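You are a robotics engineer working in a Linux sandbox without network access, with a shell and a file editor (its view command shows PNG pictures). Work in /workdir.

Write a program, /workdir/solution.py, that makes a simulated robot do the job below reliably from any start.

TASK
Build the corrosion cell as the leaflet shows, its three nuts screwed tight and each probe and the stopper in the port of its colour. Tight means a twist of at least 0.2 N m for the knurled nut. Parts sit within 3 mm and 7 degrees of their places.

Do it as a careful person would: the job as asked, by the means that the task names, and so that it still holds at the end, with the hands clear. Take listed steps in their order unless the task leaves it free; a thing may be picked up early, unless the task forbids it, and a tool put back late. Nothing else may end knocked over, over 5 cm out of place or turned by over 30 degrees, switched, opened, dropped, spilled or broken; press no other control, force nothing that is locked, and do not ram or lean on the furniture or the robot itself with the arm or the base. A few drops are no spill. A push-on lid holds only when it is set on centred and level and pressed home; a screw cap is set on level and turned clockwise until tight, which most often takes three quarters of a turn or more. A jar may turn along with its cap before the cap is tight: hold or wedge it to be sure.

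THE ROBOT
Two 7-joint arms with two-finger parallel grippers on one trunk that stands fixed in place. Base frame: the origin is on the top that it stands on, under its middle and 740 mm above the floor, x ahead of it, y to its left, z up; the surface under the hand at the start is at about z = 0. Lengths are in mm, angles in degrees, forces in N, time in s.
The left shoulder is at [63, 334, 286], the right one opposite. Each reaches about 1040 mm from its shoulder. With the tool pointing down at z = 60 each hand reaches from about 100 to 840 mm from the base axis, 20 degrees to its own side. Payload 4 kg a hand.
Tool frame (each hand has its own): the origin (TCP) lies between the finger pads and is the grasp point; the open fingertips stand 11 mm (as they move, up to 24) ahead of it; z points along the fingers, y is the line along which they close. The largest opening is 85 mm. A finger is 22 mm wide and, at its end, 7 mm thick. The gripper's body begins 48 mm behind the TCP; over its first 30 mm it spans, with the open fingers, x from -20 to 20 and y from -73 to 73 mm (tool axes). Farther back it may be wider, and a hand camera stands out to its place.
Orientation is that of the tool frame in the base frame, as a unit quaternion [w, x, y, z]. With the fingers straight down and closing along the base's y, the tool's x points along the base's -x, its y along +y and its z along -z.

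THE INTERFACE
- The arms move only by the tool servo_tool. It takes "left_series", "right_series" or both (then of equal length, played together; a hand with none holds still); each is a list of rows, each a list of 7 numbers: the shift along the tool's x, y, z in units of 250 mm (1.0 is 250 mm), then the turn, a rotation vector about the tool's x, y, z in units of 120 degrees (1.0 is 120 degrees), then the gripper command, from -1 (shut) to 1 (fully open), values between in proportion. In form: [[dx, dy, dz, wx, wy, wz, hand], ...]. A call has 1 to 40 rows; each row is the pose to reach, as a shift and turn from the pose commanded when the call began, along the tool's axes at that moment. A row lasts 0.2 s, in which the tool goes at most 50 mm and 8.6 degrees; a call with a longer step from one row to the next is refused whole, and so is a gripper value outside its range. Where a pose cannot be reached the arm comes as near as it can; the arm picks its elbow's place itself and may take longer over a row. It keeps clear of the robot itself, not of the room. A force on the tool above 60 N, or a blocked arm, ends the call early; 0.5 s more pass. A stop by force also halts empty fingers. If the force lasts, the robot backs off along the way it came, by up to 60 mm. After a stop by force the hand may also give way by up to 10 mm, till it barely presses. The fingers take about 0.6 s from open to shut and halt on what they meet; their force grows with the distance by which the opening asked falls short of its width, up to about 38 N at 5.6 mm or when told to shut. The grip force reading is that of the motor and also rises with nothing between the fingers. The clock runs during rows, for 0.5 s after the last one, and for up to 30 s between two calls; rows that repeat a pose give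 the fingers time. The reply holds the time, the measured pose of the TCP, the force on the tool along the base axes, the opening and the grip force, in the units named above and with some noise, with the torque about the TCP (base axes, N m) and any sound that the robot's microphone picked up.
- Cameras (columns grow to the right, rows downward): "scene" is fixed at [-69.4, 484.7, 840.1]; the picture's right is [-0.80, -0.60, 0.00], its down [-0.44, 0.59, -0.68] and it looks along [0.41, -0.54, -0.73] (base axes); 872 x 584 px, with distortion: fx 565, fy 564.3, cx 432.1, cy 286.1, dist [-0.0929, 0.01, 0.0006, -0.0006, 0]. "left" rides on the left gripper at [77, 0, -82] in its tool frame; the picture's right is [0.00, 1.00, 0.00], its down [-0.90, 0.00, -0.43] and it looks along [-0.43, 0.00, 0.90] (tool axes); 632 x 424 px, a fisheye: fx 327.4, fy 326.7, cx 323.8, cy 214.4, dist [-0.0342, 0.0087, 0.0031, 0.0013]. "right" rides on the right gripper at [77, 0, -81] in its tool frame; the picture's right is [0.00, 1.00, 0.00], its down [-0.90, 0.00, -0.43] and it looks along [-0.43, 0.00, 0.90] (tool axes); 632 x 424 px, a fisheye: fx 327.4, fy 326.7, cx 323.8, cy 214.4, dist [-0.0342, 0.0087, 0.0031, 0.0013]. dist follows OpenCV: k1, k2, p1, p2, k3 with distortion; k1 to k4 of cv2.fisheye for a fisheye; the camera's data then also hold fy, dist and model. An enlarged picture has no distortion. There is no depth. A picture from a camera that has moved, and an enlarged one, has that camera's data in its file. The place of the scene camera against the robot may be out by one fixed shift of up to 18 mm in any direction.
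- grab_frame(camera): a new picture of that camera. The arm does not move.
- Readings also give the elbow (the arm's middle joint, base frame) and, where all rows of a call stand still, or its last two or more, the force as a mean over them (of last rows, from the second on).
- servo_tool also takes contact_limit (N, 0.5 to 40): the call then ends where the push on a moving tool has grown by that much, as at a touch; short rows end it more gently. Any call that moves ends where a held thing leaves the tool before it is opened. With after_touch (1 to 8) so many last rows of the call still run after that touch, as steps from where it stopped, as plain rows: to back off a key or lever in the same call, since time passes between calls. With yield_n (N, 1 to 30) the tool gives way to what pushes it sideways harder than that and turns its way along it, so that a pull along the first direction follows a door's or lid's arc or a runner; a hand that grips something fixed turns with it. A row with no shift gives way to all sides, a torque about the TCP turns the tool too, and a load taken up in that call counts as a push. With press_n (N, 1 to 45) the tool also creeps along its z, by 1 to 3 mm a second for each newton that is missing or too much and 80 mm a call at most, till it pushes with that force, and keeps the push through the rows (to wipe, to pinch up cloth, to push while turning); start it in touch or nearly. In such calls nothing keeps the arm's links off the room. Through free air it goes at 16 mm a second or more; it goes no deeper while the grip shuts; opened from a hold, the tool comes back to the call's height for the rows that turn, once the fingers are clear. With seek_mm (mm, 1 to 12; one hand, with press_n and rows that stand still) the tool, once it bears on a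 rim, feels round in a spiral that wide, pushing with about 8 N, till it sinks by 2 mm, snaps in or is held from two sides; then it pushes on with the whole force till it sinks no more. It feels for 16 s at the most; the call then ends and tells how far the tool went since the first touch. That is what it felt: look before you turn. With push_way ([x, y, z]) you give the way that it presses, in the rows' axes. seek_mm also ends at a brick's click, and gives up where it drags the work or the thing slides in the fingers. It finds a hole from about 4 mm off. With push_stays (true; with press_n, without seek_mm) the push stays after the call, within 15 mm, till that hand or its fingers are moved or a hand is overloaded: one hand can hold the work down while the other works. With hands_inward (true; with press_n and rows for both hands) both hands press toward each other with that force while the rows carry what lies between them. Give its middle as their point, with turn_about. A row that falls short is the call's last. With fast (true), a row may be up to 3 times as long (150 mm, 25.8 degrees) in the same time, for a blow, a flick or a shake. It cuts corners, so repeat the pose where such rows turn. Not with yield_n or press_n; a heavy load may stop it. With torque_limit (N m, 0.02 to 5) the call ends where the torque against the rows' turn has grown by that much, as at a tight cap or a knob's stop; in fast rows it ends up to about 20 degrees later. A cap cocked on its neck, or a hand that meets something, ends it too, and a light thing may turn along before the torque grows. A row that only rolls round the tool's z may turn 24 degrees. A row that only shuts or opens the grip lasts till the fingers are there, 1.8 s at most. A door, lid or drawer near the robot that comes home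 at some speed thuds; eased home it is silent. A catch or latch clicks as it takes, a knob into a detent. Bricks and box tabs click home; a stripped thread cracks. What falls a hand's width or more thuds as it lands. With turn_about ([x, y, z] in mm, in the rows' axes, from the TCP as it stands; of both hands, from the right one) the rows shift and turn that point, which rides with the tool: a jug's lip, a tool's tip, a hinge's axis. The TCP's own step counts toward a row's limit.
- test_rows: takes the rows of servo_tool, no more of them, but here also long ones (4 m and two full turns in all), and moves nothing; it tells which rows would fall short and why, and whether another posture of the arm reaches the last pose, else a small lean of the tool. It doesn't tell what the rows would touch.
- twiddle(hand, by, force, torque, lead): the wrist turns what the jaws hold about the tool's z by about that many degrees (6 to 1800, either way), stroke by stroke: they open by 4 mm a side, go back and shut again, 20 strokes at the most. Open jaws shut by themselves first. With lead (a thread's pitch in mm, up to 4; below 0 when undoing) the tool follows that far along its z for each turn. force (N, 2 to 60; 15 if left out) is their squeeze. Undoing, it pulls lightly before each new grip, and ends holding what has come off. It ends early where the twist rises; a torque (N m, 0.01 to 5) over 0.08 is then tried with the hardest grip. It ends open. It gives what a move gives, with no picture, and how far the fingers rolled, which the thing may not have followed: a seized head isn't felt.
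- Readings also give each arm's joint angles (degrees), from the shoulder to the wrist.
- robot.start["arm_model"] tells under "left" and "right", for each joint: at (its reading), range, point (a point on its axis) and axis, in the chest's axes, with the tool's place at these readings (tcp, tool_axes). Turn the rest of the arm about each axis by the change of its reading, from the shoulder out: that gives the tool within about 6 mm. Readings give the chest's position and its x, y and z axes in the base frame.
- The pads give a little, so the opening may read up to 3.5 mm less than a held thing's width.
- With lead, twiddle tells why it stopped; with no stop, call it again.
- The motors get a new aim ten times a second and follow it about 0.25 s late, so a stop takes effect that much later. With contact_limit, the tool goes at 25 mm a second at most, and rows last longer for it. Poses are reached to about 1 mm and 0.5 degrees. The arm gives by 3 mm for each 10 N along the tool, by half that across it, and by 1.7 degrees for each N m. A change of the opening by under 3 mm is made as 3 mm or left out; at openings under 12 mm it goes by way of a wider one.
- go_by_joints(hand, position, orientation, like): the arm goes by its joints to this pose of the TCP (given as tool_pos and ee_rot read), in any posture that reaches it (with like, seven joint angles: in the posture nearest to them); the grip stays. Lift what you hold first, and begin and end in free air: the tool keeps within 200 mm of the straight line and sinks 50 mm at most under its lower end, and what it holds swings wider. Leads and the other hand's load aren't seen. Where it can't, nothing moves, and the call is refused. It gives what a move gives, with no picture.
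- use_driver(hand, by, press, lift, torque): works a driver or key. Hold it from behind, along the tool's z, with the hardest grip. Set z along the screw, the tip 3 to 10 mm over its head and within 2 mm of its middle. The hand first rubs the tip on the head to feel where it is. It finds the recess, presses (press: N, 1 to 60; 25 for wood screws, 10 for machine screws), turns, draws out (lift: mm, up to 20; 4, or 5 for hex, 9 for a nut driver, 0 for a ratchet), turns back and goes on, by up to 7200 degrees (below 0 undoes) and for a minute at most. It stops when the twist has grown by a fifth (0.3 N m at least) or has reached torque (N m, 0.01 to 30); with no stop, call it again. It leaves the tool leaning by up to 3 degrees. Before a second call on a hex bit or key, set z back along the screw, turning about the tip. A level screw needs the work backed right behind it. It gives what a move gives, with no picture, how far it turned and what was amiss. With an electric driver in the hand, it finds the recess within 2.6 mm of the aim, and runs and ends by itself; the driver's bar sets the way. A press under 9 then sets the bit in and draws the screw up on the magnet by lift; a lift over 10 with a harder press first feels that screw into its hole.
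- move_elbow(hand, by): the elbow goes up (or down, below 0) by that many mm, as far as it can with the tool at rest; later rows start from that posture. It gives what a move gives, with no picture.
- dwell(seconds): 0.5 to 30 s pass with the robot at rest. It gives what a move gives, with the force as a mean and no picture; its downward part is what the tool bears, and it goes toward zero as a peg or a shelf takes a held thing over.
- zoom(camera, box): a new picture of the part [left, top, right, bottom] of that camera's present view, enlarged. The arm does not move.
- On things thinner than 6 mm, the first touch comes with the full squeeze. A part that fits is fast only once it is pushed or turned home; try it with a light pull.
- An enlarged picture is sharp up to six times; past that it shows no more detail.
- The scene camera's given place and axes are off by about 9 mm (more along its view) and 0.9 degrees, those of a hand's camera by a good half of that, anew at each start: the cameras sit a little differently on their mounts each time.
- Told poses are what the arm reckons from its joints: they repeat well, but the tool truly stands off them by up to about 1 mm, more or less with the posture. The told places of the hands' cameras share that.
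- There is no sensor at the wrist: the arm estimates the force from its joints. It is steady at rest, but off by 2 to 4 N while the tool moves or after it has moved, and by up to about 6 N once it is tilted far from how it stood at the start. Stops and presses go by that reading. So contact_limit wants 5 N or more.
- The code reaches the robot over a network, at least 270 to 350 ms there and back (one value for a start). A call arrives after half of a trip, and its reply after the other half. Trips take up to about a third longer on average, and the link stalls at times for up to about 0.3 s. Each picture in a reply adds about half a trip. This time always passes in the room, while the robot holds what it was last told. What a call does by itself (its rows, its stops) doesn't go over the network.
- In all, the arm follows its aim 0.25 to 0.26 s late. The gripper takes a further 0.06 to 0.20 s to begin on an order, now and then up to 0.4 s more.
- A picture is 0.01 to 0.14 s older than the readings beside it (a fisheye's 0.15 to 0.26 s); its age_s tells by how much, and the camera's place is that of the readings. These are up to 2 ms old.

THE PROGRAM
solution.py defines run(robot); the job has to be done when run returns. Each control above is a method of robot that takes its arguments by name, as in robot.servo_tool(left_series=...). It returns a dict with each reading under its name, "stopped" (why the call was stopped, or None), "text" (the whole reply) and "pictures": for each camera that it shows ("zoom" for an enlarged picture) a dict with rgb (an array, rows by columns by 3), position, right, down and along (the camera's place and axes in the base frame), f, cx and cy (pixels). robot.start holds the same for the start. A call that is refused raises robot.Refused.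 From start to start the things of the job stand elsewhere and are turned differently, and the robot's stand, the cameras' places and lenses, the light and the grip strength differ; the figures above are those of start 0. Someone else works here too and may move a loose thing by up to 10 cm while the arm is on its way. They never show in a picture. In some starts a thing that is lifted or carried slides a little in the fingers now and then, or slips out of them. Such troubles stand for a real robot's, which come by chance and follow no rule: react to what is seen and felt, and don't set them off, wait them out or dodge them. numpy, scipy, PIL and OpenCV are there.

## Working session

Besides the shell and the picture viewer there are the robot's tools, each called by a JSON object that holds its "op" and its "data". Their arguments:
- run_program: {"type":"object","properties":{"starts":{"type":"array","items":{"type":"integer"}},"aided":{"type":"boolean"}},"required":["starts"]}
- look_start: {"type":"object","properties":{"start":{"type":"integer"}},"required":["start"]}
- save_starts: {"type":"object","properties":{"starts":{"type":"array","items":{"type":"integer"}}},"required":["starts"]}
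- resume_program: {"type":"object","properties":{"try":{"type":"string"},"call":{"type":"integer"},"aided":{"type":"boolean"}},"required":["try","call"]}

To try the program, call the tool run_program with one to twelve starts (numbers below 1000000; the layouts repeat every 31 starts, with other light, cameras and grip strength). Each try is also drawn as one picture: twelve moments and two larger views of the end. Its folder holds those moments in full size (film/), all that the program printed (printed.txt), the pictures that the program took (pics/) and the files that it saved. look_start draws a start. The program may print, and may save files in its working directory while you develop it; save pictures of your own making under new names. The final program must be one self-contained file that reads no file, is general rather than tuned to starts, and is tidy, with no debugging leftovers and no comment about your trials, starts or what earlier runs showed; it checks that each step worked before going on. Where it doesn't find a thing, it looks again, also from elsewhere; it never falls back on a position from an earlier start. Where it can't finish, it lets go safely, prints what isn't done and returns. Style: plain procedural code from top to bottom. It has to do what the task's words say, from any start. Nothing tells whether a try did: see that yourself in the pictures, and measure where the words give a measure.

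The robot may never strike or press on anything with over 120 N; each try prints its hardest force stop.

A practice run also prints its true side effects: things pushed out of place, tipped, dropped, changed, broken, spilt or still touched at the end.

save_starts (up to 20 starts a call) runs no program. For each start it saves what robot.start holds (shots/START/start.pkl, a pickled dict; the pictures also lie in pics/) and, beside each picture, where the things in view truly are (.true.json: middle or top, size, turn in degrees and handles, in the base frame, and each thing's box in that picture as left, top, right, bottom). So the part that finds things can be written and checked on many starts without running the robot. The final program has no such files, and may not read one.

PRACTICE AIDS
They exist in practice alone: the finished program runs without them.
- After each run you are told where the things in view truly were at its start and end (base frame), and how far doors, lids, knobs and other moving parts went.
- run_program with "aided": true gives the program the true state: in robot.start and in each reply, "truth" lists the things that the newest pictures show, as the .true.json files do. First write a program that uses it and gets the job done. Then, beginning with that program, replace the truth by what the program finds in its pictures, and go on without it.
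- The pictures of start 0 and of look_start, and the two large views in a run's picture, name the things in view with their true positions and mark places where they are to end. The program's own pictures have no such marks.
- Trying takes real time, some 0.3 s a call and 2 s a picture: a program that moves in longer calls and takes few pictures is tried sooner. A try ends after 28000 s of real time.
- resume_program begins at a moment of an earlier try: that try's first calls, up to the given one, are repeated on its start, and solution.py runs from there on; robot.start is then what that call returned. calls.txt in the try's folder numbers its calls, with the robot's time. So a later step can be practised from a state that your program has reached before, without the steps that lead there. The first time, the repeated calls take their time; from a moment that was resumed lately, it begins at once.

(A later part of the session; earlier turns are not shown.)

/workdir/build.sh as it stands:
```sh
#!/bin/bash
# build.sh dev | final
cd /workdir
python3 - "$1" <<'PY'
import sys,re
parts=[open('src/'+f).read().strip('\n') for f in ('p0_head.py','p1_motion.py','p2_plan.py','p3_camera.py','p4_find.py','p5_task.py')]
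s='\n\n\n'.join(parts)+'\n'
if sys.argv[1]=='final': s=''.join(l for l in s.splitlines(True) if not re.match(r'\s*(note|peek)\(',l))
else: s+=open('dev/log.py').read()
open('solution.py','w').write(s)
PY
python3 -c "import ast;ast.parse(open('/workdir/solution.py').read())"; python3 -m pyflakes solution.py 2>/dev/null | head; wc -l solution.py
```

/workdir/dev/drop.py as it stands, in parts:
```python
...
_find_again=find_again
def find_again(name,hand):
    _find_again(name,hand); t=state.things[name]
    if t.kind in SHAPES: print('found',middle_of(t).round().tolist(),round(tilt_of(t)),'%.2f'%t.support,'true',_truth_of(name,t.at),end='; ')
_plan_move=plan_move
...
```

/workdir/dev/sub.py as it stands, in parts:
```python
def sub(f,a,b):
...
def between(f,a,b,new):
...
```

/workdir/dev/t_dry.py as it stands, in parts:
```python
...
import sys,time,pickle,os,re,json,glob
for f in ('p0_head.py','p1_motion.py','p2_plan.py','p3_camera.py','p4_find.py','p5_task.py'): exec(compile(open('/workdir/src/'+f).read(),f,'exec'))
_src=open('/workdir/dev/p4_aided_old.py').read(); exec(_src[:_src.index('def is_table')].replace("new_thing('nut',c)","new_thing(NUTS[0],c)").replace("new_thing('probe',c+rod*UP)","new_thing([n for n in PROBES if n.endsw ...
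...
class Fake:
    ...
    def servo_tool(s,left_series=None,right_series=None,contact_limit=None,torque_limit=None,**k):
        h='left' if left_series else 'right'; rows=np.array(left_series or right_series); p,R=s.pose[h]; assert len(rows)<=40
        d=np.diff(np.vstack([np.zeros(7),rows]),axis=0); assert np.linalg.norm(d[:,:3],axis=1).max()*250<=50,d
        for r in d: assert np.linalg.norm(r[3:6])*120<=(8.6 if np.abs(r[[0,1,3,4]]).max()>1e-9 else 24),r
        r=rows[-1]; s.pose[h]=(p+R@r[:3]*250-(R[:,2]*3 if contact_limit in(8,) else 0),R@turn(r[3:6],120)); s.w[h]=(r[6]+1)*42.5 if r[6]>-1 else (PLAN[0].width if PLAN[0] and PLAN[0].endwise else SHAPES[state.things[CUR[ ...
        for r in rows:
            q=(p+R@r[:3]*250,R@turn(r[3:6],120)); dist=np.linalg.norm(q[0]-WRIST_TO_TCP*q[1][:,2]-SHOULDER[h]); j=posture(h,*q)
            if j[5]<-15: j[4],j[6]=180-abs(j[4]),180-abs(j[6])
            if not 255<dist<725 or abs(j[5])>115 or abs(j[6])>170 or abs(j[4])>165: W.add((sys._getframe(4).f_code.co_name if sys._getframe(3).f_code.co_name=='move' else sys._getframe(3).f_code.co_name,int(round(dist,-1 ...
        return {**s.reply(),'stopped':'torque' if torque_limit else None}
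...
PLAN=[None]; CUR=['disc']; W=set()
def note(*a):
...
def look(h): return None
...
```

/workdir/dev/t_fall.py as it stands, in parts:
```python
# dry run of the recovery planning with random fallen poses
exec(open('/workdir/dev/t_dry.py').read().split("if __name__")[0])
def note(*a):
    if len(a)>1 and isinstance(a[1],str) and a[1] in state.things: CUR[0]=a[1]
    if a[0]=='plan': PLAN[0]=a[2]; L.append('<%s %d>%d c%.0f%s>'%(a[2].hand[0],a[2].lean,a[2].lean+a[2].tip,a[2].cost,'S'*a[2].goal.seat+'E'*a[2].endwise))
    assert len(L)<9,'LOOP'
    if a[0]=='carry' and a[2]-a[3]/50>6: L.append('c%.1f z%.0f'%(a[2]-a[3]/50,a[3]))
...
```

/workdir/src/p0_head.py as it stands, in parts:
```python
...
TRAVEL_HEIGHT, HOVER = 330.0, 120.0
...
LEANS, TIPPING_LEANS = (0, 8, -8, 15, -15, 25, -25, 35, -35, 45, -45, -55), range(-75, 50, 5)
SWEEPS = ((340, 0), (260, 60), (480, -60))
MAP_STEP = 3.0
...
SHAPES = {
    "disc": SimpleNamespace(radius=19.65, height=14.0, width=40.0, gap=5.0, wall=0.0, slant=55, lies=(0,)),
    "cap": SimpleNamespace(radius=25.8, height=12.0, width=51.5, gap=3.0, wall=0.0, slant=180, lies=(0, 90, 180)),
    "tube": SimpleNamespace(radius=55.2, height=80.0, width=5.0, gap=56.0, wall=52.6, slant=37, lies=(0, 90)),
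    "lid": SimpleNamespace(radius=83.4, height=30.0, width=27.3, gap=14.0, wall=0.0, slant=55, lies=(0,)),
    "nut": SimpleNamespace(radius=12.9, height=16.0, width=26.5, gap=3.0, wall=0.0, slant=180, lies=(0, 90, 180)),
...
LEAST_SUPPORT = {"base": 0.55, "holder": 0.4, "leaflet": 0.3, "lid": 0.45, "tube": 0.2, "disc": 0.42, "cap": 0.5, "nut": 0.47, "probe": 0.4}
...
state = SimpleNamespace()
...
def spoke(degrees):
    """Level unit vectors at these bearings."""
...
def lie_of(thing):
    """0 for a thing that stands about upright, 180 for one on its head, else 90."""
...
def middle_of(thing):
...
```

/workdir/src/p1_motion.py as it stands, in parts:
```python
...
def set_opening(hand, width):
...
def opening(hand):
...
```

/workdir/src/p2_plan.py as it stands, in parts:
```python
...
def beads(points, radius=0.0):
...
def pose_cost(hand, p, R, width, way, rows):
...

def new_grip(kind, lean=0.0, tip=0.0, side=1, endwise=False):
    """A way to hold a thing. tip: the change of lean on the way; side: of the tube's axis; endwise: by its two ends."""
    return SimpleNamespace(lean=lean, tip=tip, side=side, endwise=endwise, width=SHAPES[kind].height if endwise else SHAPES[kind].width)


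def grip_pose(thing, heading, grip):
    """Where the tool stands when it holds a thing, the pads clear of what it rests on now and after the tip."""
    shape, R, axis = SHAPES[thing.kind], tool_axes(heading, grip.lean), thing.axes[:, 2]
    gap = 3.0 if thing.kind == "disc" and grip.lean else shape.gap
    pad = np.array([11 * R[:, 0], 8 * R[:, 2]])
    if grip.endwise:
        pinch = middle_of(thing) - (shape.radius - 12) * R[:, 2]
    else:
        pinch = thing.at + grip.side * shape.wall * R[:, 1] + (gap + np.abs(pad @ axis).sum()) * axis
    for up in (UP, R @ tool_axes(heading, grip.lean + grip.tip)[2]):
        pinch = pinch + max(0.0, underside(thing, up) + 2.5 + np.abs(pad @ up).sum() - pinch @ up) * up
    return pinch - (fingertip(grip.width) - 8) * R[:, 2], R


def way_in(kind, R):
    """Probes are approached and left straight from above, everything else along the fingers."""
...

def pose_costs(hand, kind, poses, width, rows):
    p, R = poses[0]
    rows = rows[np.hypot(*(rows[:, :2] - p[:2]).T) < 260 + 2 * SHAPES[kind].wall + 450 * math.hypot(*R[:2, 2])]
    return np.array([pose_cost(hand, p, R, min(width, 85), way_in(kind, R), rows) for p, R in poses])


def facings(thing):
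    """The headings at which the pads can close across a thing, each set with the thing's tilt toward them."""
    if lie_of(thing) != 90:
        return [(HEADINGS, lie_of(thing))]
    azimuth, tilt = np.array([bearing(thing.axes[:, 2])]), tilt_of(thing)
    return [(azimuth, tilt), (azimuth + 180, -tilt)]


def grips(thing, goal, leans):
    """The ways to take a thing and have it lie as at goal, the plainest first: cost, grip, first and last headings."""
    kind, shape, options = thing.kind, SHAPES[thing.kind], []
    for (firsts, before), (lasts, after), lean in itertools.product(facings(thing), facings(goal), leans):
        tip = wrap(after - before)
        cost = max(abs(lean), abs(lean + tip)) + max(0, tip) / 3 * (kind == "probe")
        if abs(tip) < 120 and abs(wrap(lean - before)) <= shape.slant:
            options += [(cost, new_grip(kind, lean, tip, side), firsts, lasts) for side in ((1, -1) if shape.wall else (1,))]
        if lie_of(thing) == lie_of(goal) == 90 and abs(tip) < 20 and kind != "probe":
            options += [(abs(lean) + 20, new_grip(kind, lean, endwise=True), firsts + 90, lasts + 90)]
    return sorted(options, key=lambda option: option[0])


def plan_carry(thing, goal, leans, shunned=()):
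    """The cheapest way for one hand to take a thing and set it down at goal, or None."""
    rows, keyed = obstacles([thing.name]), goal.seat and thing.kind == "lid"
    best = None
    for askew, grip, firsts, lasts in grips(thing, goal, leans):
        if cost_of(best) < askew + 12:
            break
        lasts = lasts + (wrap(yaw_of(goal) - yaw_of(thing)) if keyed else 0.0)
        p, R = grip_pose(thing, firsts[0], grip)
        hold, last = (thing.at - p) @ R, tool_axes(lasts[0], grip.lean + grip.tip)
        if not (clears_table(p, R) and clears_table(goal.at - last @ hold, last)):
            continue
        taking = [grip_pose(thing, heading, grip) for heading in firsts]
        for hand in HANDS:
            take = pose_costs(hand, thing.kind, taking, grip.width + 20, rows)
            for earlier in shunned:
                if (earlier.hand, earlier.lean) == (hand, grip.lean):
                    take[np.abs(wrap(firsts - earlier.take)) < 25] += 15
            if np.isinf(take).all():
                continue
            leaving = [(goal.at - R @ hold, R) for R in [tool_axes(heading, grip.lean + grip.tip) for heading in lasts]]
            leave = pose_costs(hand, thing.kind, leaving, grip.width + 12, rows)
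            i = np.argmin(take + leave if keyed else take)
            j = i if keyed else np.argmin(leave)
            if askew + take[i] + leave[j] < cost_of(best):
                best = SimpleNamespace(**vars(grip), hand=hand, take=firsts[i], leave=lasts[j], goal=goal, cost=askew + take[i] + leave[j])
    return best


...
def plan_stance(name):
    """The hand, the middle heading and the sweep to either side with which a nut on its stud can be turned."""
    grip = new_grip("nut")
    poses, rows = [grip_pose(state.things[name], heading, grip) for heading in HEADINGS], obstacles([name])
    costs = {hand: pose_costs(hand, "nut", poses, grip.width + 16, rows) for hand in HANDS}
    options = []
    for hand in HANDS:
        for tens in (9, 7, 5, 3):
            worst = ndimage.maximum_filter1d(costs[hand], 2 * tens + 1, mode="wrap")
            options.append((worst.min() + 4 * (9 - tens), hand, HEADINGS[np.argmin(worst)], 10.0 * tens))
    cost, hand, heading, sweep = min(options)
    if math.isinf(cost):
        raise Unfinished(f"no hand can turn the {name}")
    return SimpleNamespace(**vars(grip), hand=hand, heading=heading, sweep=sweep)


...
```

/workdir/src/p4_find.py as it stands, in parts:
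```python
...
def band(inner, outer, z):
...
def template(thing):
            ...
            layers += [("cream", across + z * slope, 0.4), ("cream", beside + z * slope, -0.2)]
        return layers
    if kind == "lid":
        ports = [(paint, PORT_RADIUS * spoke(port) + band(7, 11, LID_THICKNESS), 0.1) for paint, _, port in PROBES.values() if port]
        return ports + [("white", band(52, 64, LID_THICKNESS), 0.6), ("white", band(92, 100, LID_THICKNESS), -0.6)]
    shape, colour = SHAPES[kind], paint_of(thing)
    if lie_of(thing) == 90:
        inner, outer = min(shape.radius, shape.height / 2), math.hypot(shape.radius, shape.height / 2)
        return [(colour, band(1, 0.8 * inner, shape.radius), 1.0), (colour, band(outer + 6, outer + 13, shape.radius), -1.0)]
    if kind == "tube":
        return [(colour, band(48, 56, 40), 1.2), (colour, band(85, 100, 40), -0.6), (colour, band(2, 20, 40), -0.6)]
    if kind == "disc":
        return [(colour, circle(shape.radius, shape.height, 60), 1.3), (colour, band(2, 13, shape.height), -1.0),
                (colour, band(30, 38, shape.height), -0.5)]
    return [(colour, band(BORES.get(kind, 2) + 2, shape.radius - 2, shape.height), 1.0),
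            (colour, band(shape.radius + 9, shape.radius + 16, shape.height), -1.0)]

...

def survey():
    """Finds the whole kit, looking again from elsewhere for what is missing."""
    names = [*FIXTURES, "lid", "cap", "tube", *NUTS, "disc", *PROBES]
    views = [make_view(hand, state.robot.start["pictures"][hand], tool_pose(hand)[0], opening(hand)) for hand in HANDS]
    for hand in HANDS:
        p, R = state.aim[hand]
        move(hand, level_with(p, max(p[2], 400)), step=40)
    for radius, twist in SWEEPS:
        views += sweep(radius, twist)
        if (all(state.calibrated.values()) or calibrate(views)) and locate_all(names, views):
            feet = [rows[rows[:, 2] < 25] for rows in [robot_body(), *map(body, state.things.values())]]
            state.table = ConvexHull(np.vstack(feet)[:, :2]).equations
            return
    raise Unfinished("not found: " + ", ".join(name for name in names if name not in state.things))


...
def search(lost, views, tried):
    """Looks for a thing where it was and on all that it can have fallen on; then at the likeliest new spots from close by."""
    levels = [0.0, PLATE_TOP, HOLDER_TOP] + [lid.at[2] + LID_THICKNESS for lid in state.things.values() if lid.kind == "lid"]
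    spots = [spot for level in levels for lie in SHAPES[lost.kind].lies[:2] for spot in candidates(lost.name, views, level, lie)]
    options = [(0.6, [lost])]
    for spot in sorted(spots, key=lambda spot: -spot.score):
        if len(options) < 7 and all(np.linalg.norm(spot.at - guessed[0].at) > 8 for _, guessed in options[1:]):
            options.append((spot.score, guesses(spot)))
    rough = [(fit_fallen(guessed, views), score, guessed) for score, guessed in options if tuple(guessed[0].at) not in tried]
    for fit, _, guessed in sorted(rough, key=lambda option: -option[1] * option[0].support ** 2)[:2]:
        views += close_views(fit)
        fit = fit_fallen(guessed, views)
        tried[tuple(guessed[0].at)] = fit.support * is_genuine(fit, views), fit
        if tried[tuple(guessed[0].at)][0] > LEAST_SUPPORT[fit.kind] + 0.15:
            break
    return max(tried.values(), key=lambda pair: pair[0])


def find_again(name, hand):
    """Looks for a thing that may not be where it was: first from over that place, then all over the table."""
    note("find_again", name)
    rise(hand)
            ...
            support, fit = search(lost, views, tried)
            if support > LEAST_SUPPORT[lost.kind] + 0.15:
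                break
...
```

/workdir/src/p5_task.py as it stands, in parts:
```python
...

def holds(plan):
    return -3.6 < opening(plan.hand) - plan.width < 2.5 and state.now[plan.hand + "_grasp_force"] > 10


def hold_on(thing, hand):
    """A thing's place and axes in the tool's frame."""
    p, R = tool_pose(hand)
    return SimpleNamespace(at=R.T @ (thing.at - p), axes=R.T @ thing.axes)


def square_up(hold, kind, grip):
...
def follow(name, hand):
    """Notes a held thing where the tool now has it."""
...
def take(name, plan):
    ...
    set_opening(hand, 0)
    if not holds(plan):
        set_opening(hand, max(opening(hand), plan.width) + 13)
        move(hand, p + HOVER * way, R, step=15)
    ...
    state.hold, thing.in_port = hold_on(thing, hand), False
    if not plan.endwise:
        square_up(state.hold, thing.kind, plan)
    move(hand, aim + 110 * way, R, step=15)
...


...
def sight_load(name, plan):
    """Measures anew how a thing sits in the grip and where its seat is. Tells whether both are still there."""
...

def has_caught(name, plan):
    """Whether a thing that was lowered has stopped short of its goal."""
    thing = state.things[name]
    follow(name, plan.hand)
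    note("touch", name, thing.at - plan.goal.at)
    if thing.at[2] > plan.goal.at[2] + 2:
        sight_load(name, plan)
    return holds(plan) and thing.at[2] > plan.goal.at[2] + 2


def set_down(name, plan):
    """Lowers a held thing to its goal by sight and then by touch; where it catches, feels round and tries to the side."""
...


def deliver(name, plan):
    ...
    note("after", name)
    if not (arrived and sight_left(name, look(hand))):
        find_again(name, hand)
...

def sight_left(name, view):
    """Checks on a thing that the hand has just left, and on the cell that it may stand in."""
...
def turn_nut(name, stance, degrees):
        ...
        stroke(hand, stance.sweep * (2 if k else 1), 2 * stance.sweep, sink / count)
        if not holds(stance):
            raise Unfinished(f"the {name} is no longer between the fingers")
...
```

View /workdir/pics/m.png

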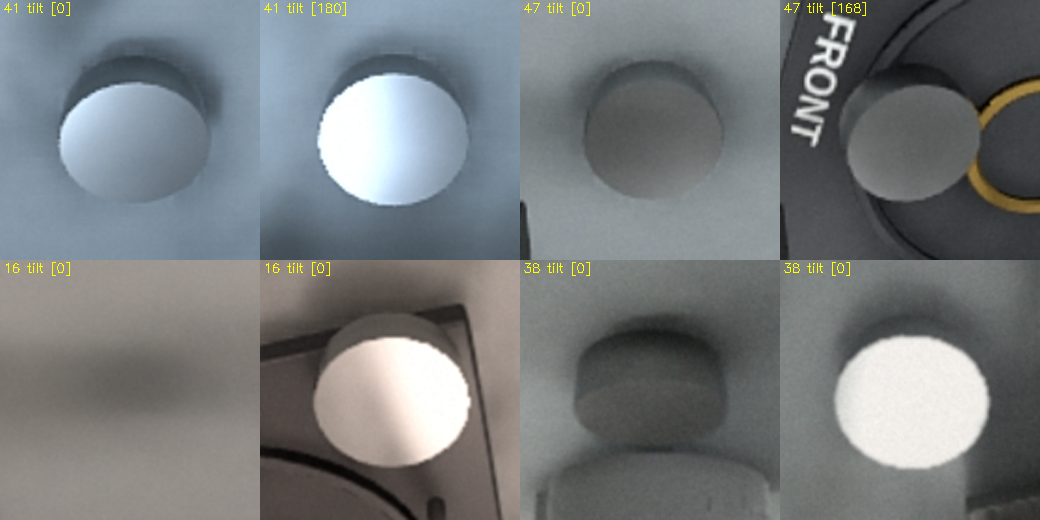

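```bash
cd /workdir && cp -r src dev/src_017 && python3 - <<'E'
import sys; sys.path.insert(0,'dev')
from sub import *
# skewed relay grips
between('p2_plan.py','def new_grip(','def grip_pose(','''def new_grip(kind, lean=0.0, tip=0.0, side=1, skew=0):
    """A way to hold a thing. tip: the change of lean on the way; side: of the tube's axis; skew: of the pads to a lying thing's axis."""
    width = np.abs(spoke(skew)) @ [SHAPES[kind].width, SHAPES[kind].height, 0]
    return SimpleNamespace(lean=lean, tip=tip, side=side, skew=skew, width=float(width))


''')
sub('p2_plan.py','    if grip.endwise:\n','    if grip.skew:\n')
between('p2_plan.py','def pose_costs(','def facings(','''def snags(thing, way, rows):
    """Whether a thing that is drawn off along a slanting way runs into these beads."""
    shape = SHAPES[thing.kind]
    local = (rows[:, :3] - middle_of(thing) - np.outer([30, 60, 90, HOVER], way)[:, None]) @ thing.axes
    inside = (np.hypot(local[..., 0], local[..., 1]) - shape.radius < rows[:, 3] + 3) & (np.abs(local[..., 2]) - shape.height / 2 < rows[:, 3] + 3)
    return way[2] < 0.999 and inside.any()


def pose_costs(hand, thing, poses, width, rows):
    """What speaks against each of these poses of a hand at a thing."""
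    p, R = poses[0]
    rows = rows[np.hypot(*(rows[:, :2] - p[:2]).T) < 260 + 2 * SHAPES[thing.kind].wall + 450 * math.hypot(*R[:2, 2])]
    costs = np.array([pose_cost(hand, p, R, min(width, 85), way_in(thing.kind, R), rows) for p, R in poses])
    return np.array([cost + 40 * (cost < math.inf and snags(thing, way_in(thing.kind, R), rows)) for cost, (_, R) in zip(costs, poses)])


''')
sub('p2_plan.py','''        if lie_of(thing) == lie_of(goal) == 90 and abs(tip) < 20 and kind != "probe":
            options += [(abs(lean) + 20, new_grip(kind, lean, endwise=True), firsts + 90, lasts + 90)]
''','''        if lie_of(thing) == lie_of(goal) == 90 and abs(tip) < 20 and lean in LEANS:
            options += [(abs(lean) + (20 if skew == 90 else 60), new_grip(kind, lean, skew=skew), firsts + skew, lasts + skew)
                        for skew in SKEWS.get(kind, (90, 30, -30, 60, -60))]
''')
sub('p2_plan.py','take = pose_costs(hand, thing.kind, taking,','take = pose_costs(hand, thing, taking,')
sub('p2_plan.py','leave = pose_costs(hand, thing.kind, leaving,','leave = pose_costs(hand, goal, leaving,')
sub('p2_plan.py','pose_costs(hand, "nut", poses,','pose_costs(hand, state.things[name], poses,')
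sub('p0_head.py','SWEEPS = (','SKEWS = {"tube": (90,), "probe": (20, -20, 40, -40)}\nSWEEPS = (')
sub('p0_head.py','gap=5.0, wall=0.0, slant=55, lies=(0,)),\n    "cap"','gap=5.0, wall=0.0, slant=55, lies=(0, 90)),\n    "cap"')
sub('p4_find.py','''        return [(colour, band(1, 0.8 * inner, shape.radius), 1.0),''','''        return [(colour, band(1, 0.8 * (outer if kind == "disc" else inner), shape.radius), 1.0),''')
sub('p4_find.py','tried[tuple(guessed[0].at)][0] > LEAST_SUPPORT[fit.kind] + 0.15','tried[tuple(guessed[0].at)][0] > 1.35 * LEAST_SUPPORT[fit.kind]')
sub('p4_find.py','if support > LEAST_SUPPORT[lost.kind] + 0.15:','if support > 1.35 * LEAST_SUPPORT[lost.kind]:')
between('p5_task.py','def holds(','def hold_on(','''def holds(plan):
    return state.grip[plan.hand] == -1 and opening(plan.hand) > 2 and state.now[plan.hand + "_grasp_force"] > 10


def holds_as_planned(plan):
    """Whether the opening is the thing's width. A skew grip may turn the thing, so any width will do for it."""
    return holds(plan) and (plan.skew or -3.6 < opening(plan.hand) - plan.width < 2.5)


''')
sub('p5_task.py','''    if not holds(plan):
        set_opening(hand, max(''','''    if not holds_as_planned(plan):
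        set_opening(hand, max(''')
sub('p5_task.py','    if not plan.endwise:\n','    if not plan.skew:\n')
sub('p5_task.py','        if not holds(stance):','        if not holds_as_planned(stance):')
between('p5_task.py','def has_caught(','def set_down(','''def has_caught(name, plan):
    """Whether a thing that was lowered has stopped short of its goal. On the table it may come down with one edge first."""
    thing, highest = state.things[name], plan.goal.at[2] + (2 if plan.goal.entry else 12)
    follow(name, plan.hand)
    note("touch", name, thing.at - plan.goal.at)
    if thing.at[2] > highest:
        sight_load(name, plan)
    return holds(plan) and thing.at[2] > highest


''')
sub('p5_task.py','    if not (arrived and sight_left(name, look(hand))):','    if plan.skew or not (arrived and sight_left(name, look(hand))):')
E
sed -i 's/PLAN\[0\].endwise/PLAN[0].skew/' dev/t_dry.py; sed -i "s/'E'\*a\[2\].endwise/('E%d'%a[2].skew)*bool(a[2].skew)/" dev/t_fall.py
python3 - <<'E'
s=open('/workdir/dev/t_dry.py').read()
s=s.replace("def survey():","def find_again(name,hand):\n    t=state.things[name]; t.at,t.axes=PLAN[0].goal.at.copy(),PLAN[0].goal.axes\ndef survey():")
open('/workdir/dev/t_dry.py','w').write(s)
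E
(timeout 560 python3 dev/t_fall.py 'nut|^ref|stopper|gas' 0 1 2 3 5 6 7 8 > /tmp/d1.txt 2>&1 & timeout 560 python3 dev/t_fall.py 'nut|graph|temp|^tube' 10 11 12 13 16 > /tmp/d2.txt 2>&1; wait); cat /tmp/d1.txt /tmp/d2.txt | wc -l;  cat /tmp/d1.txt /tmp/d2.txt | grep "FAIL\|E[-0-9]\|Err" | cut -c1-130
```

```text
65
0 referenc [ 333. -255.    8.] 90 free 33 14s FAIL no grip reaches the reference electrode 
0 port sto [ 407. -246.    8.] 90 free 24 15s FAIL no grip reaches the port stopper 
0 gas tube [ 280. -308.    8.] 90 free 35 11s <l 0>0 c84E-40> <r -45>45 c101S> 
1 gas tube [242.  17.   8.] 90 free 37 7s <l 0>0 c78E-20> <l -40>50 c117S> 
2 third nu [145. -99.  13.] 90 free 61 3s <l 0>0 c29E90> <r -50>40 c67> <r 0>0 c5S> 
2 referenc [258. -67.   8.] 90 free 29 8s FAIL no grip reaches the reference electrode 
2 port sto [123. -79.   8.] 90 free 47 12s <l 0>0 c68E-40> <r 40>-50 c105S> 
2 gas tube [192. -70.   8.] 90 free 26 20s FAIL no grip reaches the gas tube 
3 third nu [ 171. -334.   13.] 90 free 55 12s FAIL no grip reaches the third nut 
3 referenc [ 325. -341.    8.] 90 free 26 10s FAIL no grip reaches the reference electrode 
3 port sto [ 350. -337.    8.] 90 free 20 11s FAIL no grip reaches the port stopper 
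3 gas tube [ 366. -497.    8.] 90 free 19 11s FAIL no grip reaches the gas tube 
5 referenc [396. -61.   8.] 90 free 21 2s FAIL no grip reaches the reference electrode 
5 port sto [247. -31.   8.] 90 free 18 16s FAIL no grip reaches the port stopper 
5 gas tube [ 238. -149.    8.] 90 free 31 4s FAIL no grip reaches the gas tube 
6 referenc [341. -33.   8.] 90 free 36 10s <l 35>35 c115E-20> <r -35>55 c107S> 
6 port sto [260. -74.   8.] 90 free 26 16s FAIL no grip reaches the port stopper 
7 gas tube [319.  -3.   8.] 90 free 22 6s FAIL no grip reaches the gas tube 
8 third nu [ 252. -219.   13.] 90 free 52 2s <l 15>15 c48E90> <r 40>-50 c78> <l 0>0 c5S> [('take', 730, 30, 100, 60), ('take', 730
8 referenc [ 222. -123.    8.] 90 free 24 10s FAIL no grip reaches the reference electrode 
8 port sto [ 262. -203.    8.] 90 free 47 8s <r 35>35 c112E40> <l 40>-50 c96S> 
8 gas tube [ 275. -173.    8.] 90 free 34 15s FAIL no grip reaches the gas tube 
10 third nu [164. -39.  13.] 90 free 30 7s <l -15>-15 c97E60> <l 40>-50 c98> <l 0>0 c5S> 
10 first gr [ 293. -185.    8.] 90 free 19 19s FAIL no grip reaches the first graphite electrode 
10 temperat [ 289. -156.    8.] 90 free 28 18s FAIL no grip reaches the temperature probe 
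11 tube [187. 516.  55.] 90 free 214 7s <l 0>0 c31E90> <r -55>35 c105> <r 0>0 c3S> [('carry', 710, 0, 120, 0), ('let_go', 710, 0, 
11 first gr [263. 106.   8.] 90 free 24 12s FAIL no grip reaches the first graphite electrode 
12 tube [372. 103.  55.] 90 free 89 5s <r 0>0 c23E90> <r -55>35 c84> c14.1 z172 <r 0>0 c3S> 
12 third nu [ 245. -169.   16.] 180 free 28 22s FAIL no grip reaches the third nut 
12 first gr [ 214. -143.    8.] 90 free 22 16s FAIL no grip reaches the first graphite electrode 
12 temperat [ 225. -172.    8.] 90 free 32 17s FAIL no grip reaches the temperature probe 
13 tube [252. 273.  55.] 90 free 131 8s <r 0>0 c24E90> <r -55>35 c66> <r 0>0 c3S> 
16 tube [271. 278.  55.] 90 free 110 6s <r 0>0 c25E90> <r -55>35 c83> c21.5 z172 <l 0>0 c4S> 
```

```bash
cd /workdir && cp /tmp/d1.txt /tmp/f1.txt; (timeout 560 python3 dev/t_dry.py 0 1 2 3 4 5 6 7 8 9 > /tmp/d1.txt 2>&1 & timeout 560 python3 dev/t_dry.py 10 11 12 13 14 15 16 17 18 19 > /tmp/d2.txt 2>&1; wait); cut -d' ' -f1,6- /tmp/d1.txt /tmp/d2.txt | cut -c1-150; ./build.sh dev; python3 dev/lint.py | grep -v "unused local"
```

```text
0 calls <third n r 35 -40 42> 
1 calls <cap l 15 80 24>|cap c6.4 z162 b0|<third n l 15 0 22> 
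2 calls <disc r -15 120 26>|<cap l 8 0 17>|<third n l 8 -100 14> 
3 calls <third n l 8 30 18>|<first n r 25 -70 35>|<port st r 8 -50 34> 
4 calls <third n r -55 90 159>|third n c7.2 z224 b0|<first g r 8 20 18>|<second  r 8 -20 26>|<port st l -8 -100 21>|<gas tub l -8 -80 30> {('travel', 
5 calls <cap l 8 40 16> 
6 calls <cap l 35 90 43>|cap c4.6 z161 b140 
7 calls <disc l 35 50 49> 
8 calls disc c11.3 z153 b-70 late 
9 calls  
10 calls <disc r 8 -140 16>|<second  r 8 -20 28>|<tempera r 8 0 19> 
11 calls  
12 calls <first n l 25 -20 38>|<second  r 8 0 26> 
13 calls <second  l 8 40 18> 
14 calls <third n l 8 0 15>|<second  l -8 -150 34> 
15 calls <cap l 35 50 40> 
16 calls <cap l 15 40 27> 
17 calls <disc l 15 40 20>|<first n l 8 -20 21> 
18 calls <disc r 15 10 24>|<cap l 15 -110 29> 
19 calls <cap l 8 10 19> 
1811 solution.py
unused globals []
```

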